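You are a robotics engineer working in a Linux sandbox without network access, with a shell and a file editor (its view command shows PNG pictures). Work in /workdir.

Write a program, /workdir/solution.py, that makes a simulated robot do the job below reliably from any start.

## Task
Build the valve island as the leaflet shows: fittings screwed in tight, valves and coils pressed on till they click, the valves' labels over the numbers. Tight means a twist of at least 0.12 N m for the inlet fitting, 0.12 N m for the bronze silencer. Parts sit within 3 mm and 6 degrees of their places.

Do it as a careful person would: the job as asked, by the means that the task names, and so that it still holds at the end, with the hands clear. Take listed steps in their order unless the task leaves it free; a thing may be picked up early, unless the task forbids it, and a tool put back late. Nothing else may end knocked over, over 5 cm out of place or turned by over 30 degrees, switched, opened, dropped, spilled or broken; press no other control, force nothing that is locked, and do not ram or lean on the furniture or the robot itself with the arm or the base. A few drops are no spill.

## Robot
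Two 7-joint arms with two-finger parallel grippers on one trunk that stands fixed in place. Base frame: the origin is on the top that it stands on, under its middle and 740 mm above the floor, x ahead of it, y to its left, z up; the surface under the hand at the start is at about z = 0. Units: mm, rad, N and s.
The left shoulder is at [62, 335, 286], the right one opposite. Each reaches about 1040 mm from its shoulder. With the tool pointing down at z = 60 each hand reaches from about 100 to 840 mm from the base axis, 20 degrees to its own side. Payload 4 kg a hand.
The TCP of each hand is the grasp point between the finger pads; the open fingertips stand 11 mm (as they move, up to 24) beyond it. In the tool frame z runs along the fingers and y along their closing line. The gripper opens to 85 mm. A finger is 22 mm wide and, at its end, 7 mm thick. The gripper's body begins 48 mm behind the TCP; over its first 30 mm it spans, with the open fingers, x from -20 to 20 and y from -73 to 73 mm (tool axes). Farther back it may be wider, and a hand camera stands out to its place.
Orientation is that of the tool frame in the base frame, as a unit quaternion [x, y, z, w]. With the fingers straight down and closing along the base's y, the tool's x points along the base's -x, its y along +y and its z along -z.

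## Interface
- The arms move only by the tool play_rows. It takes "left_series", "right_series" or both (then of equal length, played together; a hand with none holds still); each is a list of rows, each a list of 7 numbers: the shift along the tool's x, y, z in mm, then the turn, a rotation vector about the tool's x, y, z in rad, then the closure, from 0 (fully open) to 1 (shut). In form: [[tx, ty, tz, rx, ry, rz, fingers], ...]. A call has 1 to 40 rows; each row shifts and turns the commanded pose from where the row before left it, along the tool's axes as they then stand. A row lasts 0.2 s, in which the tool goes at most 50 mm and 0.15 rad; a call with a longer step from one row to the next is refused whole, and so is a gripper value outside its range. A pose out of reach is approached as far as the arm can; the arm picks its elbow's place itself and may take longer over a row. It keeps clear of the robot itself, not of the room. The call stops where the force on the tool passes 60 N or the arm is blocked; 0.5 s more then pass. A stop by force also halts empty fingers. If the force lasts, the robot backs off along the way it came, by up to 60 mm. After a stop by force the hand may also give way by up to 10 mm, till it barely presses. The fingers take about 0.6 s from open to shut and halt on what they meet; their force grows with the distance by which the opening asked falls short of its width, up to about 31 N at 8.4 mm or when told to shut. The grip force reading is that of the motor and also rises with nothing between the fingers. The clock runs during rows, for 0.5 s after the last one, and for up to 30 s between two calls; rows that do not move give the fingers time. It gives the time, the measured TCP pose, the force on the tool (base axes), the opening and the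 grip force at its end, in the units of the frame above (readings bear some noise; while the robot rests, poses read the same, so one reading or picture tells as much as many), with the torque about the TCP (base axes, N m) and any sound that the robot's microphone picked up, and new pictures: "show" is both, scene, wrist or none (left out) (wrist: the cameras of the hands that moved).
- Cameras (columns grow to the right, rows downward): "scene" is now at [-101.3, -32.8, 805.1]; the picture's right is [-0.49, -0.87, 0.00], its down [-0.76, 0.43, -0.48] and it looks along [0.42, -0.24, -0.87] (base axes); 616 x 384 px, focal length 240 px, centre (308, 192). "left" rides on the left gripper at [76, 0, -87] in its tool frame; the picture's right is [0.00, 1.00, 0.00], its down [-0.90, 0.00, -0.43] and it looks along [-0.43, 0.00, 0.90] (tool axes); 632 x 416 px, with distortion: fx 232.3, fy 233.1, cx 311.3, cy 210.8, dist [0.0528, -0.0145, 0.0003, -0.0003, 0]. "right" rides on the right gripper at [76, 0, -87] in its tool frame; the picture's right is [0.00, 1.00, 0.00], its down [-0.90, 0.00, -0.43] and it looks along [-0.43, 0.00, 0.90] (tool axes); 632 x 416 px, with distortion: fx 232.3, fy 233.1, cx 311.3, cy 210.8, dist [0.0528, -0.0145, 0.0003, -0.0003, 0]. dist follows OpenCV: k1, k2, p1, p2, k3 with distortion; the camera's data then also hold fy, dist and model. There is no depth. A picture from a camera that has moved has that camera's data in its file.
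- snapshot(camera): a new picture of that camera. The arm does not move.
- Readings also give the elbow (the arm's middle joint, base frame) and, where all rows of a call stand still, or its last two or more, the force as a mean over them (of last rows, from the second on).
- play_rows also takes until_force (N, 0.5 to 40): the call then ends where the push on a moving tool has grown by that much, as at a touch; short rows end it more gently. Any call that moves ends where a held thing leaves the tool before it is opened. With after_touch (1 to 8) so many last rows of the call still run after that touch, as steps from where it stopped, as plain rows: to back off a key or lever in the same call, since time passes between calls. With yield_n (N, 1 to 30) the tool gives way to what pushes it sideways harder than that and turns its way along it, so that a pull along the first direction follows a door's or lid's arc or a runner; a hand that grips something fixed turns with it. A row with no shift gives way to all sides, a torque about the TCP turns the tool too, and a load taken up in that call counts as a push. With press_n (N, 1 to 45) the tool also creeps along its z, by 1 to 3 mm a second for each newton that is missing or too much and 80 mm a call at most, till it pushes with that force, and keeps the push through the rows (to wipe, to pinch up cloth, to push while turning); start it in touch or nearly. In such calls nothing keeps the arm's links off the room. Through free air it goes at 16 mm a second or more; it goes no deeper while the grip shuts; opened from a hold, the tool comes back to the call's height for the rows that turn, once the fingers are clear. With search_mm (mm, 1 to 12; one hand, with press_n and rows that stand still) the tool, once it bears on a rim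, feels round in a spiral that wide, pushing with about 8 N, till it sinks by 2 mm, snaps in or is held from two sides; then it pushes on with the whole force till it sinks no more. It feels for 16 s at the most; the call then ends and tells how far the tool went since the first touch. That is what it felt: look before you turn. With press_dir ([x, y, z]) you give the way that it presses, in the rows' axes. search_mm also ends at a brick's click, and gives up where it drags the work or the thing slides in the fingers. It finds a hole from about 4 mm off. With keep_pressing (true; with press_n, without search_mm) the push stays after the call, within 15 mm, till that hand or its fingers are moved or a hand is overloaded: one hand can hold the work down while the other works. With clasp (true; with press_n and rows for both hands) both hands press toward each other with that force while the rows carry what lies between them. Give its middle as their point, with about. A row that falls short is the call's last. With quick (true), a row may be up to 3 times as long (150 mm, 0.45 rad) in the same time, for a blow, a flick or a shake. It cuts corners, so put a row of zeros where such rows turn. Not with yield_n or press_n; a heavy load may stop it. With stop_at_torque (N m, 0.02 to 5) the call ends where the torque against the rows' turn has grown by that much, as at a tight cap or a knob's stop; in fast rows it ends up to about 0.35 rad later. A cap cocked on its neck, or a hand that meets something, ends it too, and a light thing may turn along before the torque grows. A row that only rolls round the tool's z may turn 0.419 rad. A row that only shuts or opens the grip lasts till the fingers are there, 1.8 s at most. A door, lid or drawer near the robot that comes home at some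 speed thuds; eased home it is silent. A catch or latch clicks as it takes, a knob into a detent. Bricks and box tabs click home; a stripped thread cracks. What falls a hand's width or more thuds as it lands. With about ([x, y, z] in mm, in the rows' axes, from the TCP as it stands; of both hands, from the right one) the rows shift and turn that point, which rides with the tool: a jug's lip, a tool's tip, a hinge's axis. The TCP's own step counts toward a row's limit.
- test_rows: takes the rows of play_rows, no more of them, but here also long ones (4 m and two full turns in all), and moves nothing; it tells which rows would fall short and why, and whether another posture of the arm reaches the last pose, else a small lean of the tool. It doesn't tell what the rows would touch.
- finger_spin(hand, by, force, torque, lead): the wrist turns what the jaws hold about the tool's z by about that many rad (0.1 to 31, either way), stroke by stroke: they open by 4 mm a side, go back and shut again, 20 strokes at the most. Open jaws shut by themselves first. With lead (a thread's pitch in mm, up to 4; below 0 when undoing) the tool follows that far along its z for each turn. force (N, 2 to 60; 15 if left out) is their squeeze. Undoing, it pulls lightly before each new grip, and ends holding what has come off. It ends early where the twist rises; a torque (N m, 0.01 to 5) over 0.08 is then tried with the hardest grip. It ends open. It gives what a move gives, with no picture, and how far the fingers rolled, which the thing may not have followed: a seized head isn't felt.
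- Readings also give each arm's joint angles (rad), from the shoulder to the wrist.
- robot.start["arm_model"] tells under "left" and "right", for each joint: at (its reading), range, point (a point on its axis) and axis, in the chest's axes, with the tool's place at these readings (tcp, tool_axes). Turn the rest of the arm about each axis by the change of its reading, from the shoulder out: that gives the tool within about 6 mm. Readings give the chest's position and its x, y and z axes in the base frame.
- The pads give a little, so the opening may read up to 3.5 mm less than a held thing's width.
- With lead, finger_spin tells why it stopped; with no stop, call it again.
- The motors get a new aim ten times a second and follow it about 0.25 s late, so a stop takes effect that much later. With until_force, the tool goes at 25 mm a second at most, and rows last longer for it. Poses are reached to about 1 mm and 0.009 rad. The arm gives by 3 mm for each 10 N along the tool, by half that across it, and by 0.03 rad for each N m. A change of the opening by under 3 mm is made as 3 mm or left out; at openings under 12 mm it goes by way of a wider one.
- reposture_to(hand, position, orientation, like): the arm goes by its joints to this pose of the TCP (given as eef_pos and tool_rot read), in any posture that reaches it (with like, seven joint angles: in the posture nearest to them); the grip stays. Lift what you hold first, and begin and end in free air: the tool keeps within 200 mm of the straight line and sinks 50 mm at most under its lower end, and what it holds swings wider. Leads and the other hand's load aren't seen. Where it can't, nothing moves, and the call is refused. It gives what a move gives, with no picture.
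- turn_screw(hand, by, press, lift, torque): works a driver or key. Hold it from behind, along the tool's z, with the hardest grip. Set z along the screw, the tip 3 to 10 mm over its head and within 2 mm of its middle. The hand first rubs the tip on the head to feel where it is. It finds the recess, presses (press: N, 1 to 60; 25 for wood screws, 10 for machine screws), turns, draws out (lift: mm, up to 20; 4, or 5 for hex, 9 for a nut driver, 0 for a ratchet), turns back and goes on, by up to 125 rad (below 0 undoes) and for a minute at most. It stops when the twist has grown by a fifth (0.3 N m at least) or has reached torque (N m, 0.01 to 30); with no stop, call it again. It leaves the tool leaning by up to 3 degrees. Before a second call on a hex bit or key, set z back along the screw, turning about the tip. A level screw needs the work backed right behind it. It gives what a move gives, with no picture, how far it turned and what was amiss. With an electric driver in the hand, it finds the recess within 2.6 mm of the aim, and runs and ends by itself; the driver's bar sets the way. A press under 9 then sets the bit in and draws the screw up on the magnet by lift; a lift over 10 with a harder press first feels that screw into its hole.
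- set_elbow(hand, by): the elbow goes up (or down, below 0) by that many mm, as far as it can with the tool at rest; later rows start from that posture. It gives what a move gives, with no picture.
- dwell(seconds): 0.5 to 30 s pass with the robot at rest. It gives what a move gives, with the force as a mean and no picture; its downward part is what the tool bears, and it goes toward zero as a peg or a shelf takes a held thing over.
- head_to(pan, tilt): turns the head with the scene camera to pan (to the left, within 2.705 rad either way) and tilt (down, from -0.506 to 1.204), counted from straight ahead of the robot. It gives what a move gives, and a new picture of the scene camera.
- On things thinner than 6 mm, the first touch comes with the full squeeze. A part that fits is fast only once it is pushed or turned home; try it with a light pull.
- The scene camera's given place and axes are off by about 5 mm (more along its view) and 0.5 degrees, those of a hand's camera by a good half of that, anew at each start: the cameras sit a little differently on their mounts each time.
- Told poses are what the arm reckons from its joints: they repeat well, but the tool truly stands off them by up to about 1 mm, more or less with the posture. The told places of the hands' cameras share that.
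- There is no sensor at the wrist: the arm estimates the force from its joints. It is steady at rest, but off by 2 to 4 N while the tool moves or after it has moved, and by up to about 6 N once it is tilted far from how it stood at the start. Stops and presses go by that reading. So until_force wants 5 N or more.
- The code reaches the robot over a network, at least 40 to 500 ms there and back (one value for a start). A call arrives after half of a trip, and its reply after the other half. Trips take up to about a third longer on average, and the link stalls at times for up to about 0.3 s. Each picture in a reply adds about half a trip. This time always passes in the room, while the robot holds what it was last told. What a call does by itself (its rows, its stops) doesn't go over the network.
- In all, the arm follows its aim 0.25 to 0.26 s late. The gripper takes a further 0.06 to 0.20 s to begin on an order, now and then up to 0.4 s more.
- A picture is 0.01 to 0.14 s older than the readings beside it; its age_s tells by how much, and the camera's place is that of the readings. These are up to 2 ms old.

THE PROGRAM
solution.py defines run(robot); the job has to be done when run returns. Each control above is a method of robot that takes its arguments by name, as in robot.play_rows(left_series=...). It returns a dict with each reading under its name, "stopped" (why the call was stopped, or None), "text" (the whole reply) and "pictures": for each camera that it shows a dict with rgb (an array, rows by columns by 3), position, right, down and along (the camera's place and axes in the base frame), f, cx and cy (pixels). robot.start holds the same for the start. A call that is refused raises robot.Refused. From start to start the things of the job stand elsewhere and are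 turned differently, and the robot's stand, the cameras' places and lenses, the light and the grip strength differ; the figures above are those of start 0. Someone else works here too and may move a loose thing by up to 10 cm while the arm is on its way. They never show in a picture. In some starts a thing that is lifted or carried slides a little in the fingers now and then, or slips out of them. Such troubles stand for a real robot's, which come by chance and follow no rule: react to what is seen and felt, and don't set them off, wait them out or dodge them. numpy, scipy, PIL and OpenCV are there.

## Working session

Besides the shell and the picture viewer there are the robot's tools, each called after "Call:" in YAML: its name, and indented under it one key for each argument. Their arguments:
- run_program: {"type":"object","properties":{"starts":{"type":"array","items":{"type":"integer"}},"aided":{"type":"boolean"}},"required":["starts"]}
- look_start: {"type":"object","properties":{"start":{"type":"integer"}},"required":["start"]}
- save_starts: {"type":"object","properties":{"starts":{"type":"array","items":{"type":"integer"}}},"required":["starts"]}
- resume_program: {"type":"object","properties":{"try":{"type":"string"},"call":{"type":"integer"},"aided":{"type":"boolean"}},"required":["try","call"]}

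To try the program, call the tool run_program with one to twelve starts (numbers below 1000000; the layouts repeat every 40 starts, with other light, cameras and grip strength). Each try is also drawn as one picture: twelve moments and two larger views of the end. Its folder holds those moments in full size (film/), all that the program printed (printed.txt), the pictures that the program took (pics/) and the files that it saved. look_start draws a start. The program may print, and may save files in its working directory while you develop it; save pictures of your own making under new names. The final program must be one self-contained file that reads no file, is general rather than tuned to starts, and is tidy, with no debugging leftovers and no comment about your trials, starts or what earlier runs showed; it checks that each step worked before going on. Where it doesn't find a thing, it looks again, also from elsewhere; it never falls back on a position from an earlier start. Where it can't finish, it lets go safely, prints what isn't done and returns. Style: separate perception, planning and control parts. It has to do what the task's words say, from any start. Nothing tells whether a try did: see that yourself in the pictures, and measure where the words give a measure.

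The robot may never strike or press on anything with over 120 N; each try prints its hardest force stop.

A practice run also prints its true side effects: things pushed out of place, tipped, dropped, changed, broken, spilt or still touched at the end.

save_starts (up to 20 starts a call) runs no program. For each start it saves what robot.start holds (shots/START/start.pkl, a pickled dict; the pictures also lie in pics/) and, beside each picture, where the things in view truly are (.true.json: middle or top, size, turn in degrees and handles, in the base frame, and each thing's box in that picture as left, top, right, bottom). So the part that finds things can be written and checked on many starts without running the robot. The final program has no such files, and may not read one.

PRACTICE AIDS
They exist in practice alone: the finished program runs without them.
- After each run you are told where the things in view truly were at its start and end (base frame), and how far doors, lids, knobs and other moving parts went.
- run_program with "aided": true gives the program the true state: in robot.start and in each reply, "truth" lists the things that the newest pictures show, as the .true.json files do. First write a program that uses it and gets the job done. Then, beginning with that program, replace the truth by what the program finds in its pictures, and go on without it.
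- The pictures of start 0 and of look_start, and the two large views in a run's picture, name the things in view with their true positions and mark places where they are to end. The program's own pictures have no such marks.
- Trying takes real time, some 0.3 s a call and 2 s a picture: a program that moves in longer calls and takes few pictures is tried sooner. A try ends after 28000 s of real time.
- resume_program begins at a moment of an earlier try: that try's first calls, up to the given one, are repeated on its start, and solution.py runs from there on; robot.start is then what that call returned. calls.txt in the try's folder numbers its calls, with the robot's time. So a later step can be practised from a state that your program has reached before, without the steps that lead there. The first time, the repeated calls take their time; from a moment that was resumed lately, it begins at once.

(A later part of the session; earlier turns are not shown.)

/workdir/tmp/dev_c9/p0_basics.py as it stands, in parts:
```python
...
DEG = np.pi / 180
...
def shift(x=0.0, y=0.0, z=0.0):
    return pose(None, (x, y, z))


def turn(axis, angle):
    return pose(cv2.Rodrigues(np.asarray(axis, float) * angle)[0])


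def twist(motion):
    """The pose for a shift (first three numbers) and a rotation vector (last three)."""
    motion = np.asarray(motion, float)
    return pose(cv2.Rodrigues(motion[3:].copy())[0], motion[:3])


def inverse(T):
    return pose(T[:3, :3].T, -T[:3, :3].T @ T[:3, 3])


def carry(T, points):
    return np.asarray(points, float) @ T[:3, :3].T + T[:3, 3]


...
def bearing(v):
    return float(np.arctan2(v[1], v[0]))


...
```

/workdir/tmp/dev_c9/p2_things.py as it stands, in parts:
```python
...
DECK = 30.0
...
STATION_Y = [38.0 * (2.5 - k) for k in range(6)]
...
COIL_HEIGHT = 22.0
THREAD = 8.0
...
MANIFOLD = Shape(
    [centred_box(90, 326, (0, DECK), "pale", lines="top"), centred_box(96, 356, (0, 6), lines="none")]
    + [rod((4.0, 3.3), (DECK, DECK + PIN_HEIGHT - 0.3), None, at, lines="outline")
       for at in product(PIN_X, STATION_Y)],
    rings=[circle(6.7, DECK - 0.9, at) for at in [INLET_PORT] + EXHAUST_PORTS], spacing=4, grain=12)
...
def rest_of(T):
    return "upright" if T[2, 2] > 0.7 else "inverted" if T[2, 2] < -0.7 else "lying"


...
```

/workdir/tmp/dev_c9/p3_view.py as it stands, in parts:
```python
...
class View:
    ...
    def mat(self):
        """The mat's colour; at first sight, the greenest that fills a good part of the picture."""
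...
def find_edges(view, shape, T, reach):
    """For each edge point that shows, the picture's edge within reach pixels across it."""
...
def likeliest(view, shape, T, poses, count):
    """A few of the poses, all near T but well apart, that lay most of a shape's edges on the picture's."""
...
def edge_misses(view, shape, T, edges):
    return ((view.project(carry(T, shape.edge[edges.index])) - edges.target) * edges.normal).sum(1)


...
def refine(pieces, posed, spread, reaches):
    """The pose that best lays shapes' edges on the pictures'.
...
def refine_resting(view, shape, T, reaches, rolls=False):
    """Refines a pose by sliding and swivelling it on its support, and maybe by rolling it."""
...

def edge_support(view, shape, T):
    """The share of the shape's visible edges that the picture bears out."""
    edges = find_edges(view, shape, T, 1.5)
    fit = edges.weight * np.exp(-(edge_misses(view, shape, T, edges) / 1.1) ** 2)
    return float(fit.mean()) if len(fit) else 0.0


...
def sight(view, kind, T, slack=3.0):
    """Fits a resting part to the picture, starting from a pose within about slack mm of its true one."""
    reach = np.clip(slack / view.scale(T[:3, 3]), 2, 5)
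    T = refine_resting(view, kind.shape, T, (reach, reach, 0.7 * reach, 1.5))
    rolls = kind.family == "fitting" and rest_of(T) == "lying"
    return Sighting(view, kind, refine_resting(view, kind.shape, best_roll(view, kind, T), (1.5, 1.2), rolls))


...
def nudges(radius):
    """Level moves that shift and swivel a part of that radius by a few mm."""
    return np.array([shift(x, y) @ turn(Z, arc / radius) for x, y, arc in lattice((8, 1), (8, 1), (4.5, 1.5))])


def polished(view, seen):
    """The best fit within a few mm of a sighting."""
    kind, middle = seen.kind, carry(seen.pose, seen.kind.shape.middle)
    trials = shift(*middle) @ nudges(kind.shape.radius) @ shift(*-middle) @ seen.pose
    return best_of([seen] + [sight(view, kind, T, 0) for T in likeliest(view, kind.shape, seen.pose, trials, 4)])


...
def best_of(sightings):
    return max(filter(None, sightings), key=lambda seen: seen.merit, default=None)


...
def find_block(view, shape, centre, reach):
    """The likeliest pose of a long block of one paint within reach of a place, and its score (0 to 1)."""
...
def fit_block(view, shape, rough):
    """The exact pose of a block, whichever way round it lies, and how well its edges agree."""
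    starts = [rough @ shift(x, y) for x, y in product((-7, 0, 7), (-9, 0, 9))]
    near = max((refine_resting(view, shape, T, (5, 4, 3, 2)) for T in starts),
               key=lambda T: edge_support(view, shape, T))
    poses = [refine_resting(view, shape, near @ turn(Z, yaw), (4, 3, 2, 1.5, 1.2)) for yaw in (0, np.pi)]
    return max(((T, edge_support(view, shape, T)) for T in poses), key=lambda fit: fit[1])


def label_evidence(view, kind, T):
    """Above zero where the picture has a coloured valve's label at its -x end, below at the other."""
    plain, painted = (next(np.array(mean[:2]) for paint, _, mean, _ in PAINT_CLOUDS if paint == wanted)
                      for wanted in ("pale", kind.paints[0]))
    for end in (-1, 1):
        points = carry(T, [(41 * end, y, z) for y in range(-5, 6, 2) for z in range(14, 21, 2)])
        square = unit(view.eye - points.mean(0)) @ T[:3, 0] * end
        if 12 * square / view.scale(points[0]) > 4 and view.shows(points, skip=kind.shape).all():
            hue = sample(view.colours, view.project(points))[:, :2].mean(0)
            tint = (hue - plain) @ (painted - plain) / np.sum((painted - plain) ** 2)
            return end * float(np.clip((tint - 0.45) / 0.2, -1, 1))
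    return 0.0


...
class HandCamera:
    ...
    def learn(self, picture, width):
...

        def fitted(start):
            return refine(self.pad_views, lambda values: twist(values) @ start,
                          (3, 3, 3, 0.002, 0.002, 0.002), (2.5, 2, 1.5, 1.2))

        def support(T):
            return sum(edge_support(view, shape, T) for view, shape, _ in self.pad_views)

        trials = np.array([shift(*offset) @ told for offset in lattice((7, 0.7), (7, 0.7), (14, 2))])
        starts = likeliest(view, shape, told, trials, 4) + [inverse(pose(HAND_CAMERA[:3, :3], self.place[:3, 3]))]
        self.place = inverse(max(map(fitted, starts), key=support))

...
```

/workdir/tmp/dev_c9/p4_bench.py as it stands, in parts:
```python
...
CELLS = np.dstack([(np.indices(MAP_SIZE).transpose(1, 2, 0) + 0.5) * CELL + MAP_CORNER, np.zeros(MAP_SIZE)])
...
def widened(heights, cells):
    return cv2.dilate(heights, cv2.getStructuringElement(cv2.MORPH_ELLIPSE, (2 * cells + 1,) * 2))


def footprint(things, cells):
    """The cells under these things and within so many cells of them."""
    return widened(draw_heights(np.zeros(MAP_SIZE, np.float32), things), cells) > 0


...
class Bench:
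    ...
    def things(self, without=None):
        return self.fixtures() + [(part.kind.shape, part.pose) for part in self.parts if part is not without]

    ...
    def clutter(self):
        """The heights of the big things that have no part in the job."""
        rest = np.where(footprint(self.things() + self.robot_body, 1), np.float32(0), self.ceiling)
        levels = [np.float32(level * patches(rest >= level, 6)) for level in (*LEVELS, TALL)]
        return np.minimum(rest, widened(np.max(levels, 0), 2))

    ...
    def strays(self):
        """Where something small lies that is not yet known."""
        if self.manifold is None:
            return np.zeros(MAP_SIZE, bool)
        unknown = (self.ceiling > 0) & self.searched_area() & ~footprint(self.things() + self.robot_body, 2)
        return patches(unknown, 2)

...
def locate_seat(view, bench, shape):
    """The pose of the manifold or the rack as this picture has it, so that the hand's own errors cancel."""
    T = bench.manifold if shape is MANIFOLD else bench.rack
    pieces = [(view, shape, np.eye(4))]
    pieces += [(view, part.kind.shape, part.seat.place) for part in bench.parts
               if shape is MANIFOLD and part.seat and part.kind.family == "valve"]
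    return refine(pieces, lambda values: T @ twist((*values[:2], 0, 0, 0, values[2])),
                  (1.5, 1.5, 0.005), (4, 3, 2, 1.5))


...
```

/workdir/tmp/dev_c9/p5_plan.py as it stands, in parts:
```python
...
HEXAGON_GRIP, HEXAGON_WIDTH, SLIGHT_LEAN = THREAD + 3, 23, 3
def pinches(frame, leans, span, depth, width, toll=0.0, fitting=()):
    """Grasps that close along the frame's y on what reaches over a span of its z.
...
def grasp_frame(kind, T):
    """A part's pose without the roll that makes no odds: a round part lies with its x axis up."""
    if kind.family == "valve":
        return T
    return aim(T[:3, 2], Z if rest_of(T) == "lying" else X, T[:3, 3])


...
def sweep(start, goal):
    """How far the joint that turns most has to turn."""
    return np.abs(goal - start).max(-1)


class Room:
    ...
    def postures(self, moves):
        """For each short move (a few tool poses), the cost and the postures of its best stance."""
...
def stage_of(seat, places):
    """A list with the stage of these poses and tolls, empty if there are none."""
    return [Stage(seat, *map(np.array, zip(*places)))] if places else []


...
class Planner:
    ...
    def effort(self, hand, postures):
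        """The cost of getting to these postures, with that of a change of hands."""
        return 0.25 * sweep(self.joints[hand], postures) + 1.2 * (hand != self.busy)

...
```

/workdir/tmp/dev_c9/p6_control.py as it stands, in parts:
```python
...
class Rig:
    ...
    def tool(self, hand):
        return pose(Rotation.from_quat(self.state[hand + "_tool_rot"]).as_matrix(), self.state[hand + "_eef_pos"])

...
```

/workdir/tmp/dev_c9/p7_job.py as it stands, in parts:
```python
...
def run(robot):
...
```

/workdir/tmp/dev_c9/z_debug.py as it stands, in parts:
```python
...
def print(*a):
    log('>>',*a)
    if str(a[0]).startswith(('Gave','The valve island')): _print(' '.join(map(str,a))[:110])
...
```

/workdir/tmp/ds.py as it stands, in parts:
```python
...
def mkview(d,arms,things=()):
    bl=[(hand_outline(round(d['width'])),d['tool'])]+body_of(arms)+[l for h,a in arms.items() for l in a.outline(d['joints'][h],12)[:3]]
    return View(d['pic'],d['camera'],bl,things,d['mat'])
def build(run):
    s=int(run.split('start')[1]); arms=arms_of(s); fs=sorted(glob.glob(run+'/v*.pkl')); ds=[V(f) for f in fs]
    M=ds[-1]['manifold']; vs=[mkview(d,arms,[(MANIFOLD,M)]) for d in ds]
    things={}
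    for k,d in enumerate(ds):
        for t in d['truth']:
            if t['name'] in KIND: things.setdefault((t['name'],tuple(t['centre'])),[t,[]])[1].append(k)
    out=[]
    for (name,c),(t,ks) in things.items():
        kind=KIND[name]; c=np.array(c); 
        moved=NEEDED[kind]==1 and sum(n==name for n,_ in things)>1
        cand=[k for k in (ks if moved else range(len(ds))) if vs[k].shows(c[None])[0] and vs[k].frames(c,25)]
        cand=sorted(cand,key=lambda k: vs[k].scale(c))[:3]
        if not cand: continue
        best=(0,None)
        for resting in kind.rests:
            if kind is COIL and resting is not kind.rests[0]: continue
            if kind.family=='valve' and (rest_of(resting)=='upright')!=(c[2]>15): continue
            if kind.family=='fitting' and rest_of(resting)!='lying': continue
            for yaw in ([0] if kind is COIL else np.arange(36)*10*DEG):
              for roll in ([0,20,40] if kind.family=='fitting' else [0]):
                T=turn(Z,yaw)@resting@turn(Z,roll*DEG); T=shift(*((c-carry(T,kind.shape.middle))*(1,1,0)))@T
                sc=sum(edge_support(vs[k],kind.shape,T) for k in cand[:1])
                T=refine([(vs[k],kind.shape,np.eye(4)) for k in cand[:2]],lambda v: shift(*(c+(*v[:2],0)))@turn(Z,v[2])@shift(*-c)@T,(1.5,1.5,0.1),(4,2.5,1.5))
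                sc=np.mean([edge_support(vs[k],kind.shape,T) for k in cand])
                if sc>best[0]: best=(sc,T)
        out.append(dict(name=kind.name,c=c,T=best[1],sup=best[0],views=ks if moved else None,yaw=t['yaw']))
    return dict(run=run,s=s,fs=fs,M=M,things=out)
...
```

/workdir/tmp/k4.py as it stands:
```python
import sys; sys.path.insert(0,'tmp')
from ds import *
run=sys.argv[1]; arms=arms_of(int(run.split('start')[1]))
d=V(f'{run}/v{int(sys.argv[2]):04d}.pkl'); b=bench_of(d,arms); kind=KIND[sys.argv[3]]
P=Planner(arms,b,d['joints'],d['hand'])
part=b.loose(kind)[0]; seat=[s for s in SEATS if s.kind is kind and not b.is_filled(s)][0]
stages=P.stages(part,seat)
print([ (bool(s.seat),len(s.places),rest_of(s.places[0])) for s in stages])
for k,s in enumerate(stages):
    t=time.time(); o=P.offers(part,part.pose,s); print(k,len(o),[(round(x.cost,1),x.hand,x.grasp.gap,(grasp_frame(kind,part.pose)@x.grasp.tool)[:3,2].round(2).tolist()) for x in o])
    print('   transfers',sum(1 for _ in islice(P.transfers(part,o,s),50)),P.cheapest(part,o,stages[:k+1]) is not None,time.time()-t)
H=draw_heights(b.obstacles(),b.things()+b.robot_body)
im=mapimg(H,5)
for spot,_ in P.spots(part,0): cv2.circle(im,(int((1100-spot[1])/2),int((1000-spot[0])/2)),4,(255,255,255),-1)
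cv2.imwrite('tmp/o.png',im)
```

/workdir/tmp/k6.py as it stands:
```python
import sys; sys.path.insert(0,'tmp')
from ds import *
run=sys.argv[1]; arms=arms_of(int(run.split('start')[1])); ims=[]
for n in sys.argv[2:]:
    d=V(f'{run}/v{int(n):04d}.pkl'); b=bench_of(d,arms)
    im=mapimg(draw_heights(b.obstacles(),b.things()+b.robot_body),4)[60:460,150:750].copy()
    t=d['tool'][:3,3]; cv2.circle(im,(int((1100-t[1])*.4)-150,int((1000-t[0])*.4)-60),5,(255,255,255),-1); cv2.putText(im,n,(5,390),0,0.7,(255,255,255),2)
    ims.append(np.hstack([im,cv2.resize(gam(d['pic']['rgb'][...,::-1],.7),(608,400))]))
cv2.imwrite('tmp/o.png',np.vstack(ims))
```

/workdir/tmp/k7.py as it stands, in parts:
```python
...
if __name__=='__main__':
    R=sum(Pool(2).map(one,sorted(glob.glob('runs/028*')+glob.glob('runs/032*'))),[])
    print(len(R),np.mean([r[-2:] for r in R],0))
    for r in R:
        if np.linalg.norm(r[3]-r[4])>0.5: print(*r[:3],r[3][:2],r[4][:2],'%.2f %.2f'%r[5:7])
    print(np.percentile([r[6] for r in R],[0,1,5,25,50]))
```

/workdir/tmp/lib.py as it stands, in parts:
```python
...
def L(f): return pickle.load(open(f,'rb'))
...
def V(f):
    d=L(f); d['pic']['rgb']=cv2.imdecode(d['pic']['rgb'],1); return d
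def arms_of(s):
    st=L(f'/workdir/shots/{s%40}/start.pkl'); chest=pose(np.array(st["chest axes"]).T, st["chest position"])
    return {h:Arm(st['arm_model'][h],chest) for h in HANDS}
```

```bash
cd /workdir && cat > tmp/ed1.py <<'EOF'
import sys; sys.path.insert(0,'tmp'); from sub import sub
sub('p3','''def polished(view, seen):
    """The best fit within a few mm of a sighting."""
    kind, middle = seen.kind, carry(seen.pose, seen.kind.shape.middle)
    trials = shift(*middle) @ nudges(kind.shape.radius) @ shift(*-middle) @ seen.pose
    return best_of([seen] + [sight(view, kind, T, 0) for T in likeliest(view, kind.shape, seen.pose, trials, 4)])
''','''def likeliest_near(view, shape, T):
    """The likeliest poses of a resting thing within a few mm of this one."""
    middle = carry(T, shape.middle)
    return likeliest(view, shape, T, shift(*middle) @ nudges(shape.radius) @ shift(*-middle) @ T, 4)


def polished(view, seen):
    """The best fit within a few mm of a sighting."""
    return best_of([seen] + [sight(view, seen.kind, T, 0) for T in likeliest_near(view, seen.kind.shape, seen.pose)])
''')
sub('p3','''    poses = [refine_resting(view, shape, near @ turn(Z, yaw), (4, 3, 2, 1.5, 1.2)) for yaw in (0, np.pi)]
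''','''    poses = [refine_resting(view, shape, near @ turn(Z, yaw), (4, 3, 2, 1.5, 1.2)) for yaw in (0, np.pi)]
    poses += [refine_resting(view, shape, start, (2, 1.5, 1.2))
              for T in poses for start in likeliest_near(view, shape, T)]
''')
sub('p4','''    return refine(pieces, lambda values: T @ twist((*values[:2], 0, 0, 0, values[2])),
                  (1.5, 1.5, 0.005), (4, 3, 2, 1.5))
''','''
    def fitted(start):
        return refine(pieces, lambda values: start @ twist((*values[:2], 0, 0, 0, values[2])),
                      (1.5, 1.5, 0.005), (2.5, 2, 1.5))

    def support(fit):
        return sum(edge_fits(view, piece, fit @ place).sum() for _, piece, place in pieces)

    return max(map(fitted, [T] + likeliest_near(view, shape, T)), key=support)
''')
sub('p3','''def edge_support(view, shape, T):
    """The share of the shape's visible edges that the picture bears out."""
    edges = find_edges(view, shape, T, 1.5)
    fit = edges.weight * np.exp(-(edge_misses(view, shape, T, edges) / 1.1) ** 2)
    return float(fit.mean()) if len(fit) else 0.0
''','''def edge_fits(view, shape, T):
    """For each edge point that shows, how well the picture bears it out, from 0 to 1."""
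    edges = find_edges(view, shape, T, 1.5)
    return edges.weight * np.exp(-(edge_misses(view, shape, T, edges) / 1.1) ** 2)


def edge_support(view, shape, T):
    """The share of the shape's visible edges that the picture bears out."""
    fits = edge_fits(view, shape, T)
    return float(fits.mean()) if len(fits) else 0.0
''')
EOF
python3 tmp/ed1.py; cat > tmp/k8.py <<'EOF'
import sys; sys.path.insert(0,'tmp')
from ds import *
import json
def one(run):
    s=int(run.split('start')[1]); arms=arms_of(s)
    fs=sorted(glob.glob(run+'/v*.pkl')); M=L(fs[3])['manifold']
    d=V(fs[0]); v=mkview(d,arms)
    T,sup=fit_block(v,MANIFOLD,find_block(v,MANIFOLD,carry(M,DECK*Z),30)[0])
    tr=[t for t in L(fs[-1])['truth'] if t['name']=='red valve']
    c=np.array(tr[0]['centre']) if tr else np.zeros(3)
    loc=(0,STATION_Y[0],24+30)
    print(run[5:],d['hand'],'old',(carry(M,loc)-c)[:2],'%.2f'%edge_support(v,MANIFOLD,M),'new',(carry(T,loc)-c)[:2],'%.2f'%sup,'%.2f %.2f'%(bearing(M[:3,0])/DEG,bearing(T[:3,0])/DEG))
for r in sorted(glob.glob('runs/028*')+glob.glob('runs/032*')): one(r)
EOF
export OMP_NUM_THREADS=1; time python3 tmp/k8.py
```

```text
028_start156 right old [ 0.96 -0.23] 0.83 new [ 0.96 -0.23] 0.83 -0.05 -0.05
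028_start160 right old [-1.25  0.58] 0.75 new [-0.95  0.52] 0.78 0.07 0.11
028_start69 right old [-0.13  0.41] 0.76 new [-0.07  0.26] 0.77 0.05 0.05
028_start70 right old [0.49 1.47] 0.63 new [0.15 0.55] 0.67 -0.44 -0.03
028_start71 right old [0.62 0.05] 0.75 new [0.65 0.04] 0.75 0.09 0.08
028_start72 right old [ 0.03 -0.21] 0.78 new [-0.05 -0.1 ] 0.78 -0.10 -0.08
028_start73 right old [ 2.29 -1.74] 0.68 new [ 0.91 -1.7 ] 0.76 -0.65 -0.25
028_start74 right old [-0.35 -1.29] 0.83 new [-0.35 -1.3 ] 0.83 -0.07 -0.07
028_start75 right old [0.37 0.92] 0.87 new [0.38 0.94] 0.87 0.18 0.19
028_start77 right old [-0.17 -1.54] 0.71 new [-0.2  -1.47] 0.71 0.27 0.25
028_start78 right old [-0.41 -0.95] 0.79 new [ 0.05 -0.83] 0.84 0.26 0.27
028_start96 right old [0.66 1.12] 0.84 new [0.66 1.09] 0.84 -0.01 -0.01
032_start110 right old [-1.54 -0.78] 0.79 new [-1.52 -0.81] 0.79 0.19 0.19
032_start111 right old [-0.13  0.55] 0.78 new [-0.31 -0.05] 0.83 -0.15 0.01
032_start114 right old [-0.26 -0.63] 0.82 new [-0.26 -0.63] 0.82 0.20 0.20
032_start121 right old [0.41 1.04] 0.71 new [0.53 0.57] 0.73 0.01 -0.01
032_start123 right old [ 0.21 -0.04] 0.82 new [ 0.21 -0.04] 0.82 0.00 0.00
032_start125 right old [3.05 1.46] 0.67 new [2.58 1.1 ] 0.67 -0.33 -0.12
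032_start126 right old [0.26 0.86] 0.74 new [0.06 0.17] 0.78 -0.32 -0.16
032_start127 right old [0.31 0.09] 0.67 new [1.02 1.01] 0.70 0.03 -0.06
032_start132 right old [0.15 1.97] 0.76 new [0.21 2.09] 0.76 0.17 0.17
032_start133 right old [0.08 0.63] 0.80 new [0.06 0.18] 0.82 -0.16 -0.08
032_start135 right old [0.46 0.78] 0.53 new [ 0.39 -0.9 ] 0.73 0.18 0.39
032_start79 right old [120.04 -66.92] 0.86 new [120.04 -66.95] 0.86 -0.15 -0.15
real	0m38.905s
user	0m36.677s
sys	0m2.386s
```

```bash
cd /workdir && cat > tmp/ed2.py <<'EOF'
import sys; sys.path.insert(0,'tmp'); from sub import sub
sub('p5','''def coil_grasps():
    """From any side as it stands, and across its axis as it lies."""
    grasps = [grasp for roll, lean in product(range(0, 360, 30), (0, 15, 30, 45)) if lean or roll < 180
              for grasp in pinches(turn(Z, roll * DEG), [lean], (7 - lean / 12, None), 11, 22, fitting=(0, 15, 30))]
    return grasps + pinches(np.eye(4), (55, 65, 90, 125, 145), (2, COIL_HEIGHT - 2), 9, 22, 0.5)
''','''def all_round(grasps):
    """Grasps of a round part, each from every side from which it is not the same."""
    return [grasp._replace(tool=yaw @ grasp.tool) for k, yaw in enumerate(YAWS) for grasp in grasps
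            if abs(grasp.tool[2, 2]) < 0.9999 or k < len(YAWS) / 2]


def coil_grasps():
    """From any side as it stands on either end, and across its axis as it lies."""
    span = (2, COIL_HEIGHT - 2)
    standing = [grasp for lean in (0, 15, 30, 45)
                for grasp in pinches(np.eye(4), [lean], (7 - lean / 12, None), 11, 22, fitting=(0, 15, 30))]
    return (all_round(standing + pinches(np.eye(4), INVERTED_LEANS, span, 9, 22, 0.5))
            + pinches(np.eye(4), (55, 65, 90), span, 9, 22, 0.5))
''')
sub('p5','''    grasps = [grasp for roll, lean in product(range(0, 360, 30), (0, 15, 30)) if lean or roll < 180
              for grasp in pinches(turn(Z, roll * DEG), [lean], (HEXAGON_GRIP - lean / 15, None), 11, HEXAGON_WIDTH,
                                   fitting=[0])]
    grasps += [grasp for roll in range(0, 360, 30) for grasp in pinches(
        turn(Z, roll * DEG), [SLIGHT_LEAN], (HEXAGON_GRIP, None), 11, HEXAGON_WIDTH, 3.0, fitting=[SLIGHT_LEAN])]
    grasps += pinches(np.eye(4), (35, 45, 55, 65, 90, 125, 145), (THREAD + 1.5, 30), 9, HEXAGON_WIDTH)
''','''    standing = [grasp for lean in (0, 15, 30) for grasp in pinches(
        np.eye(4), [lean], (HEXAGON_GRIP - lean / 15, None), 11, HEXAGON_WIDTH, fitting=[0])]
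    standing += pinches(np.eye(4), [SLIGHT_LEAN], (HEXAGON_GRIP, None), 11, HEXAGON_WIDTH, 3.0, fitting=[SLIGHT_LEAN])
    grasps = all_round(standing + pinches(np.eye(4), INVERTED_LEANS, (THREAD + 1.5, 30), 9, HEXAGON_WIDTH))
    grasps += pinches(np.eye(4), (35, 45, 55, 65, 90), (THREAD + 1.5, 30), 9, HEXAGON_WIDTH)
''')
sub('p5','''HEXAGON_GRIP, HEXAGON_WIDTH, SLIGHT_LEAN = THREAD + 3, 23, 3
''','''HEXAGON_GRIP, HEXAGON_WIDTH, SLIGHT_LEAN = THREAD + 3, 23, 3
INVERTED_LEANS = (125, 145, 180)
YAWS = [turn(Z, yaw * DEG) for yaw in range(0, 360, 30)]
''')
sub('p5','''YAWS = [turn(Z, yaw * DEG) for yaw in range(0, 360, 30)]


def first_of''','''
def first_of''')
sub('p5','''        """The part's seat, if given, then the places where it may stand, then those where it may lie."""
        kind, bench, stages = part.kind, self.bench, []
        goal = bench.manifold @ seat.place if seat else part.pose
        if seat:
            stages += stage_of(seat, [(goal @ yaw, 0.0) for yaw in YAWS[:1 if kind.family == "valve" else None]])
        for rest in ("upright", "lying"):
            rests = [grasp_frame(kind, resting) for resting in kind.rests if rest_of(resting) == rest]
''','''        """The part's seat, if given, then the places where it may stand, where it may lie, and stand on its head."""
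        kind, bench, stages = part.kind, self.bench, []
        goal, rolls = bench.manifold @ seat.place if seat else part.pose, YAWS[:1 if kind.family == "valve" else None]
        if seat:
            stages += stage_of(seat, [(goal @ roll, 0.0) for roll in rolls])
        for rest in ("upright", "lying", "inverted"):
            rests = [grasp_frame(kind, resting) @ roll for resting in kind.rests if rest_of(resting) == rest
                     for roll in rolls[:None if rest == "lying" else 1]]
''')
sub('p5','''            costs += cost + stage.tolls[steep] + 0.25 * sweep(here[2], postures[:, 2]) + 1.5 * (1 + tools[steep, 2, 2])
''','''            costs += cost + stage.tolls[steep] + 0.25 * sweep(here[2], postures[:, 2]) + lean_tolls(tools[steep])
''')
sub('p5','''            costs += self.effort(hand, postures[:, 1]) + 1.5 * (1 + tools[:, 2, 2])
''','''            costs += self.effort(hand, postures[:, 1]) + lean_tolls(tools)
''')
sub('p5','''def in_port(part, transfer):''','''def lean_tolls(tools):
    """What it costs that a tool leans, and that one of its fingers is the lower."""
    return 1.5 * (1 + tools[:, 2, 2]) + 12 * tools[:, 2, 1] ** 2


def in_port(part, transfer):''')
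EOF
python3 tmp/ed2.py; grep -n "^YAWS" -B3 -A5 dev/p5*.py; grep -n "^Errand" -A6 dev/p5*.py; export OMP_NUM_THREADS=1; python3 tmp/k4.py runs/032_start127 917 coil; cat tmp/c11.py
```

```text
16-WIDE_GAP, NARROW_GAP = 16, 7
17-HEXAGON_GRIP, HEXAGON_WIDTH, SLIGHT_LEAN = THREAD + 3, 23, 3
18-INVERTED_LEANS = (125, 145, 180)
19:YAWS = [turn(Z, yaw * DEG) for yaw in range(0, 360, 30)]
20-
21-
22-def pinches(frame, leans, span, depth, width, toll=0.0, fitting=()):
23-    """Grasps that close along the frame's y on what reaches over a span of its z.
24-
264:Errand = namedtuple("Errand", "part stages transfer")
265-
266-
267-def first_of(options):
268-    """The first of some options that is not None, if there is one."""
269-    return next(filter(None, options), None)
270-
[(True, 12, 'upright'), (False, 240, 'upright'), (False, 2880, 'lying'), (False, 240, 'inverted')]
0 0 []
   transfers 0 False 0.00836038589477539
1 0 []
   transfers 0 False 0.0012028217315673828
2 6 [(np.float64(1.0), 'right', 16, [0.29, 0.5, -0.82]), (np.float64(1.1), 'right', 16, [0.5, 0.29, -0.82]), (np.float64(1.3), 'right', 16, [0.5, 0.29, -0.82]), (np.float64(1.3), 'right', 16, [0.29, 0.5, -0.82]), (np.float64(1.7), 'right', 16, [0.71, 0.41, -0.57]), (np.float64(1.8), 'right', 16, [0.41, 0.71, -0.57])]
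   transfers 50 True 1.7063932418823242
3 6 [(np.float64(0.5), 'right', 16, [-0.0, 0.0, -1.0]), (np.float64(0.6), 'right', 16, [-0.0, -0.0, -1.0]), (np.float64(1.0), 'right', 16, [0.29, 0.5, -0.82]), (np.float64(1.1), 'right', 16, [0.5, 0.29, -0.82]), (np.float64(1.3), 'right', 16, [0.5, 0.29, -0.82]), (np.float64(1.3), 'right', 16, [0.29, 0.5, -0.82])]
   transfers 50 True 1.7915968894958496
import sys; sys.path.insert(0,'/workdir/tmp')
from c2 import *
B={}
for f in sorted(glob.glob('runs/0*/bench.pkl')):
    r=f.split('/')[1]
    if int(r[:3])>=21: s=int(r.split('start')[1]); B[s%40]=(s,L(f))
if len(sys.argv)>1: B={k:v for k,v in B.items() if str(k) in sys.argv[1:]}
from multiprocessing import Pool
cv2.setNumThreads(1); Pool(2).map(one,[B[k] for k in sorted(B)],1)
```

```bash
cd /workdir && cat tmp/c2.py; ls runs/*/bench.pkl | wc -l
```

```text
import sys; sys.path.insert(0,'/workdir/tmp')
from ds import *
def simulate(s,d,verbose=False):
    arms=arms_of(s); b=bench_of(d,arms); J={h:a.parked(np.zeros(7)) for h,a in arms.items()}; busy='right'; out=[]; t0=time.process_time(); way=0
    def go(trip):
        nonlocal busy,way
        P=Planner(arms,b,dict(J),busy)
        if busy!=trip.hand:
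            t=P.parking(busy); r=P.route(t)
            if not r: out.append('NOPARK')
            J[busy]=t.posture; busy=trip.hand; P=Planner(arms,b,dict(J),busy)
        r=P.route(trip) or (out.append('tight'),P.route(trip,3))[1]
        if not r: out.append('NOROUTE')
        else: way+=sum(sweep(x,y) for x,y in zip(r.postures,r.postures[1:])); 
        if r and verbose: print('   route',r.rise,len(r.postures),r.drop,trip.posture)
        J[busy]=trip.posture
    for seat in SEATS:
        if not b.loose(seat.kind): continue
        o=seat.kind.name[0]+':'
        for k in range(6):
            P=Planner(arms,b,dict(J),busy); tool=arms[busy].forward(J[busy])[0][0]; tr=None
            parts=sorted(b.loose(seat.kind),key=lambda p:(rest_of(p.pose)!='upright',distance(p.pose,tool)))
            for part in parts:
                stages=P.stages(part,seat); tr=P.transfer(part,stages)
                if tr: break
            if not tr:
                e=next(filter(None,map(P.clearing,parts)),None)
                if not e: o+='STUCK%s'%parts[0].middle.round().tolist(); break
                part,stages,tr=e; o+='[clear %s]'%part.kind.name
            g=tr.grasp; T=grasp_frame(part.kind,part.pose)@g.tool
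            if verbose: print(part.kind.name,part.middle,tr.hand,'z',T[:3,2],'->',tr.place[:3,3],rest_of(tr.place),'cost %.1f'%tr.cost)
            go(Trip(tr.hand,T@shift(z=-HOVER),tr.pick_postures[1],hand_points(g.width+g.gap),None)); J[busy]=tr.pick_postures[2]
            part.hand,part.grasp=tr.hand,g; b.lift(part); b.bare|=footprint([(part.kind.shape,part.pose)],2)
            t2=Planner(arms,b,dict(J),busy).delivery(part,stages)
            if not t2: o+='NODELIVERY'; t2=tr
            go(Trip(t2.hand,raised(t2.place@g.tool,HOVER),t2.put_postures[2],load_points(part.kind,g),part)); J[busy]=t2.put_postures[1]
            part.hand,part.pose,part.seat=None,t2.place,t2.seat
            o+=tr.hand[0].upper()+('' if t2.seat else 'r' if in_rack(t2.place) else rest_of(t2.place)[0])+('%d'%round(np.arccos(-T[2,2])/DEG) if T[2,2]>-.999 else '')+('*' if g.gap<10 else '')+('w%d'%g.width if g.width not in (9,20,22,23) else '')
            if t2.seat: break
        out.append(o)
    return '%d cpu %.0f way %.0f '%(s,time.process_time()-t0,way)+' '.join(out)
def one(a): r=simulate(*a); print(r,flush=True)
if __name__=='__main__':
    from multiprocessing import Pool
    cv2.setNumThreads(1); B=L('tmp/benches.pkl')
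    if len(sys.argv)>1: print(simulate(int(sys.argv[1]),B[int(sys.argv[1])],True))
    else: Pool(2).map(one,list(B.items()),1)
70
```

```bash
cd /workdir && export OMP_NUM_THREADS=1; mkdir -p tmp/old && cp dev/p4_bench.py dev/p5_plan.py tmp/old/ && cat > tmp/ed3.py <<'EOF'
import sys; sys.path.insert(0,'tmp'); from sub import sub
sub('p4','''def around(place, reach):''','''def filled(mask, cells):
    """A map without its holes and gaps of less than so many cells across."""
    return cv2.morphologyEx(np.uint8(mask), cv2.MORPH_CLOSE, np.ones((cells, cells))) > 0


def around(place, reach):''')
sub('p4','''        mat = cv2.morphologyEx(np.uint8(self.bare), cv2.MORPH_CLOSE, np.ones((9, 9))) > 0
        near = (np.abs(carry(inverse(self.manifold), CELLS)[..., :2]) < (480, 620)).all(-1)
        return near & (mat & (self.clutter() == 0) | ~self.seen) & ~footprint(self.robot_body, 1)
''','''        near = (np.abs(carry(inverse(self.manifold), CELLS)[..., :2]) < (480, 620)).all(-1)
        return near & (filled(self.bare, 9) & (self.clutter() == 0) | ~self.seen) & ~footprint(self.robot_body, 1)
''')
sub('p4','''        """The heights of all that is not a known thing, with a wall well short of the mat's far edge."""
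        heights = np.maximum(self.clutter(), np.minimum(self.ceiling, 50) * self.strays())
''','''        """The heights of all that is not a known thing, with a wall well short of the mat's far edge.

        A big thing counts all over as high as its top, since its shaded faces may pass for the mat.
        """
        heights = self.clutter()
        count, labels = cv2.connectedComponents(np.uint8(filled(heights >= 80, 5)))
        for label in range(1, count):
            heights[labels == label] = np.sort(self.ceiling[labels == label])[-12:][0]
        heights = np.maximum(heights, np.minimum(self.ceiling, 50) * self.strays())
''')
sub('p5','''        taken = footprint(bench.things(part) + bench.robot_body, 0) | (self.obstacles > 0)
        taken |= widened(self.obstacles, 7) > 100
''','''        taken = footprint(bench.things(part), 0) | (self.obstacles > 0) | (widened(self.obstacles, 7) > 100)
        taken |= footprint(bench.robot_body, 5) | (CELLS[..., 0] < 90)
''')
EOF
python3 tmp/ed3.py; python3 tmp/k6.py runs/032_start79 183 258 294 296; python3 tmp/c11.py > tmp/sim_new.txt; cat tmp/sim_new.txt | cut -c1-330
```

```text
160 cpu 31 way 88 i:Rr45R s:Rr32*R s:Rl7Rr42R3 r:Ru35L w:Lu35L b:LlLu35L y:Llw26Lu35L g:Lu35R15 o:Lu35R15 c:R30 c:R15 c:R15 c:R15 c:R30 c:R15 c:R15 c:R15 c:R15
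121 cpu 36 way 99 i:RlRr25*R s:Lr32L s:Ll17w44Lr32L r:Lu45L15 w:Rl25w26Ru35R b:Lu65*L y:Lu35L g:Ll25w26Lu35L15 o:Llw26Lu35L15 c:L c:Lu15*L15 c:L15 c:L c:L c:L c:L c:L15 c:L15
6002 cpu 29 way 82 i:Rr45R s:Rl28Lr52L s:Rl7Rr32*L r:Ru35R w:Rlw26Lu35L15 b:Lu25*L y:Lu35L15 g:Lu25L15 o:Llw26Lu35L c:L c:L c:L c:L15 c:L c:L c:L c:R15 c:R15
123 cpu 29 way 106 i:Rr25R s:Rl28Lr32L s:Lr42L r:Lu45L15 w:Ll25w26Ru25R b:Rl25w26Ru35R y:Rlw26Lu45L15 g:LlLu25*L15 o:Rl25w26Ru35R c:R c:R c:R c:R c:R15 c:R c:R c:R30 c:R15
124 cpu 30 way 82 s:Lr32L w:Lu45L30 b:Ru35R15 y:Ll25w26Lu25*L15 g:Ll25w26Lu25*L15 o:Ll*w26Lu25*L15 c:L15 c:R c:R15 c:R c:R15 c:L15 c:Lu15*L15 c:L c:L15
125 cpu 35 way 90 i:Lr25R s:Rr32*w17R s:Rl17w44Ru32*R r:Rl25w26Ru25R w:Ru45R b:Lu25*L y:Llw26Lu25L g:Lu35L o:Lu25L c:L15 c:L15 c:L c:L c:L15 c:L c:L15 c:R15 c:L15
126 cpu 27 way 71 i:Rr55R s:Rr32R s:Rr32R r:STUCK[198.0, 445.0, 10.0] w:Rl25w26Lu35*L15 b:Lu25*L y:Lu45*L g:Lu45L o:Ll25w26Lu35L c:L15 c:L15 c:L15 c:L15 c:L15 c:L c:L c:L15 c:L15
127 cpu 35 way 86 i:Ru25L s:Rl7Rr62R s:Rr32*w17R r:Rl12Ru45R15 w:Ru25*R15 b:Rlw26Ru35R15 y:Rl25w26Ru45R15 g:Rl45w26Ru35R15 o:Rl45w26Ru35R15 c:R15 c:R15 c:R15 c:R15 c:R15 c:R15 c:R15 c:R15 c:Ru30*R15
48 cpu 24 way 79 s:Lr32L tight s:Ll5w12Lr32*L r:Lu25L w:Llw26Lu35*L15 b:Lu35L y:Lu25L g:Lu25L o:Ru35L c:L15 c:R c:R c:R c:R c:R15 c:R15 c:R15 c:R30
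49 cpu 30 way 93 i:RlRr45R s:Rr32R3 s:Ru32L r:Lu25*L15 w:Llw26Lu35L b:Lu25L15 y:Llw26Lu25L g:Rlw26Ru35R15 o:Lu65*L c:L c:L c:L15 c:L15 c:L15 c:R30 c:R15 c:R15 c:R15
50 cpu 28 way 93 i:Rr45R s:Rl7Rr62R s:Lr42L r:Ll25w26Lu35L w:Rl25w26Ru35R b:Ru35R y:Rlw26Ru25*R g:Ru35R o:Ru45R15 c:L c:L c:L c:L c:L c:L30 c:L15 c:L30 c:R30
51 cpu 27 way 71 i:Rr35R s:R s:Rr42R r:Ru25R15 w:Ru45R15 b:Rl25w26Lu25L15 y:Ll12Lu35L15 g:Ru35R15 o:Lu25L c:L15 c:L15 c:L15 c:L c:L15 c:L c:L c:L c:L15
132 cpu 28 way 78 i:Rr45R s:Rl48Rr62R s:Rl7Ru42L r:Lu35L15 w:Lu45*L15 b:Lu45L15 y:Ll25w26Lu45L15 g:Ll25w26Lu45L15 o:Lu35R15 c:R15 c:R15 c:R15 c:R15 c:R15 c:L c:L c:L30 c:L30
133 cpu 28 way 83 i:Rr25R s:Rr62R s:Rl45w44Rr32L r:Lu35L15 w:Lu45L15 b:LlLu35L15 y:Ll12Lu35L15 g:Ll45w26Ru45R o:Rl25w26Ru25R15 c:R c:R15 c:R15 c:R c:R c:R15 c:L c:L15 c:L15
134 cpu 36 way 112 i:Rl35Rr25R s:Rr32L s:Ll7Lr32*L r:Ll25w26Ru25R w:Rlw26Ru35R b:Ru35R y:Lu35L15 g:Ru25R15 o:Rl25w26Lu25*L15 c:Lu15*L c:Ru15*R c:L c:L c:L c:L c:L15 c:L30 c:R15
135 cpu 27 way 82 i:Rr25*w19R s:Rr62R s:Rl31w44Rr42R r:Ru45R w:Rl25w26Ru35R b:Rl25w26Lu25L tight y:Lu35*L g:Llw26Ru45R o:Lu25L c:L c:L15 c:L c:L c:L c:L c:L c:L c:L15
5016 cpu 25 way 91 i:Rr45R s:Rr62R3 s:Rl7Ru32L r:Lu25L15 w:Lu35L b:Ll45w26Lu35L y:Lu35L15 g:Ll25w26Ru35R15 o:Rlw26Ru35R15 c:L c:L c:L c:L c:L c:L15 c:L15 c:R15 c:R30
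57 cpu 22 way 89 i:Lr35R s:Rr32R s:Lr52L r:Lu35L15 w:Lu35L15 b:Llw26Lu25L y:Ll25*w26Lu35L g:Ru35R15 o:Rl25w26Ru35R15 c:R c:R c:R c:R15 c:R15 c:L c:L15 c:L15 c:L15
58 cpu 29 way 102 i:RlLr35R s:Rl28*Lr42L s:Rr32R r:Ru45R15 w:Ll25*w26Lu35L15 b:Llw26Ru45R15 y:Ru35R15 g:Rl25w26Lu35L o:Llw26Lu25L c:L15 c:L15 c:L15 c:L c:L15 c:L15 c:R c:R15 c:R30
59 cpu 32 way 94 i:Rl35Lr45R s:Lr32L s:Ll7Lr42L r:Llw26Lu25L15 w:Lu25L15 b:Ll45w26Lu45L15 y:Lu35L g:Ll45w26Ru45R15 o:Lu35L c:L15 c:L15 c:L15 c:L15 c:L15 c:L15 c:L c:L c:L
60 cpu 23 way 74 i:Rl35Rr45R s:Rr32R s:Rr32R r:Ru45R15 w:Lu45L15 b:Ru35*R15 y:Lu25L15 g:Lu55L15 o:Lu25L c:L15 c:L15 c:R c:R c:R15 c:R c:R15 c:R c:R
101 cpu 23 way 99 i:Rr45R s:Rr32L s:Lr62*L r:Ru35R w:Rlw26Ru25*R b:Ru25R15 y:Ru45R15 g:Ll25*w26Lu45L15 o:Ru35R15 c:Lu15*L c:L c:L c:L15 c:L c:L30 c:L c:L c:R15
62 cpu 34 way 94 i:Rr35R s:Rl7*w44Rr32L s:Lr32w17L r:Ll25w26Lu35R w:Lu45R b:Ru35L15 y:Lu35R g:RlRu25*R o:Lu25*L c:L c:L15 c:L15 c:L15 c:L c:L c:L c:L15 c:L30
6503 cpu 27 way 92 i:Rr35R s:Rr62R s:Rl7Rr42R r:Ru35R w:Ru35R b:Rlw26Lu25*L y:Lu25L15 g:Ll25w26Lu25*L15 o:Rlw26Ru35R c:Ru15*R c:R c:R15 c:R15 c:R15 c:R30 c:R15 c:R c:R15
64 cpu 26 way 84 i:Rr45R s:Rl17*w44Rr32R s:Rr32*R r:Ru45R w:Rl25w26Ru25R b:RlRu25R y:Ru35R g:Lu25*L o:Lu35L c:L15 c:L15 c:L c:L c:L15 c:L15 c:L c:L15 c:L15
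65 cpu 35 way 97 tight i:Rl35Ru25*R s:Rl28*Rr52R3 s:Ru32L r:Lu25R w:Rlw26Ru25R b:Rl25w26Ru25R15 y:Rlw26Ru25R15 g:Lu25L15 o:Lu25L15 c:Lu15*L c:L c:L c:L c:L15 c:L30 c:L15 c:R15 c:R15
6506 cpu 22 way 83 i:Rr45R s:Rr42R s:Ll7Lr32L r:Ll25w26Ru35R15 b:Ru35R15 y:Ru45R15 g:Rl45w26Ru45R15 o:Ru35R15 c:R c:R c:R15 c:R30 c:R15 c:R30 c:L c:L15 c:L15
107 cpu 28 way 98 i:Rr35*R s:Rl48Rr32R s:Rl7Rr32R r:Rlw26Lu35L15 w:Ru25R b:Lu35L15 y:Rl25w26Ru45R g:Ll12Lu45L15 o:Lu45L15 c:L c:Lu15*L c:L15 c:L c:L c:L15 c:L15 c:L15 c:L15
68 cpu 25 way 93 i:Rl35Lr45R s:Rr32R s:Rl7Rr32*R r:Ru35R15 w:Lu35L15 b:Lu45*L15 y:Ru35R15 g:Lu25L o:Ru35R15 c:R c:R c:R c:R15 c:R15 c:L15 c:L c:L c:L15
110 cpu 22 way 92 i:Rr25R s:Ru32*R s:Ru32*R r:Ru35R15 w:Ll25w26Lu45L15 b:Ru35R y:Ru25*R g:Rl25w26Ru45R15 o:Ll45w26Lu25L c:L15 c:L30 c:L15 c:L15 c:L15 c:L15 c:L15 c:L c:L15
5029 cpu 26 way 106 i:Rr25R s:Rl17w44Rr32R s:Rl7Rr32R r:Lu25R w:Rlw26Ru25R b:Lu35R y:Rl25w26Ru45R15 g:Rlw26Lu45L o:Lu55L c:L15 c:L15 c:L15 c:L c:L15 c:L c:L c:L30 c:L15
111 cpu 21 way 98 i:Ru45R s:Ru42R s:Ll7w17Lu42L r:Lu25L15 w:Lu25L15 b:Ru35R tight y:RlRu25*R g:Ru25*R15 o:Ru25R15 c:R15 c:R c:R c:L15 c:L c:L30 c:L c:L c:R15
72 cpu 30 way 94 i:Rr35R s:Rl7Rr42R s:Rl7Rr32R r:Rl25w26Ru25R w:Lu35L15 b:Llw26Lu25L15 y:Lu45L15 g:Ll*w26Ru25R15 o:Lu45L c:R15 c:R c:R15 c:R c:R c:R15 c:R c:R15 c:R
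73 cpu 26 way 91 i:Rr45R s:Rr32R s:Lr42L r:Rl25w26Lu35L15 b:Lu25L15 y:Lu45L15 g:Lu25*L15 o:Ll*w26Ru35R15 c:R c:R c:R30 c:R c:R15 c:R15 c:R15 c:L15 c:L15
114 cpu 24 way 80 i:Ru25R s:Ru32R s:Ru32L r:Lu35L30 w:Lu25*R b:RlRu35L y:Llw26Lu35L15 g:Llw26Ru45R o:Ru45*L c:L c:L c:L c:L c:L15 c:R30 c:R15 c:R15 c:R15
75 cpu 29 way 87 i:Rr25w19R s:Rl28Lr32R s:Rl7Ru32*L r:Lu35L15 w:Lu45L15 b:Lu35*L15 y:Lu35L15 g:Lu45L15 o:Ll25w26Ru35R15 c:R30 c:R c:L c:L c:L30 c:L15 c:L30 c:R15
156 cpu 27 way 101 i:Rr35R s:Rl28Lr52R3 s:Ru32L3 r:Lu25L w:Rlw26Ru25R15 b:Ru45R15 y:Ru35*R15 g:Ru25R15 o:Ru25R15 c:Ru15*R15 c:L c:L30 c:L15 c:R15 c:R30 c:R15 c:R30 c:R15
77 cpu 33 way 105 i:RlLr25R s:Lr32L s:Rr42L r:Lu35L15 w:Ll25w26Lu35*L15 b:Ru35*R y:Rlw26Lu35L g:Ru25R o:Ru35R15 c:Ru15*R c:L15 c:L c:L c:L c:L c:L15 c:L c:L
78 cpu 35 way 84 i:Rr45R s:Rl7Rr42*R s:Ll7Lr32L r:Lu45*L w:Lu35L15 b:Ll12Lu45L y:Ll45w26Ru25R g:Ru35R o:RlRu25R c:Ru15*R c:R15 c:R15 c:R15 c:R15 c:R15 c:R15 c:R15 c:R30
79 cpu 22 way 82 i:Rr25w19R s:Rr42R s:Rr42R r:Ru25R15 w:Ll25w26Lu35L15 b:Lu25*L y:Lu25L g:Llw26Ru25R15 o:Ru35R15 c:R c:R c:R c:R c:R c:R c:R15 c:R30 c:L
```

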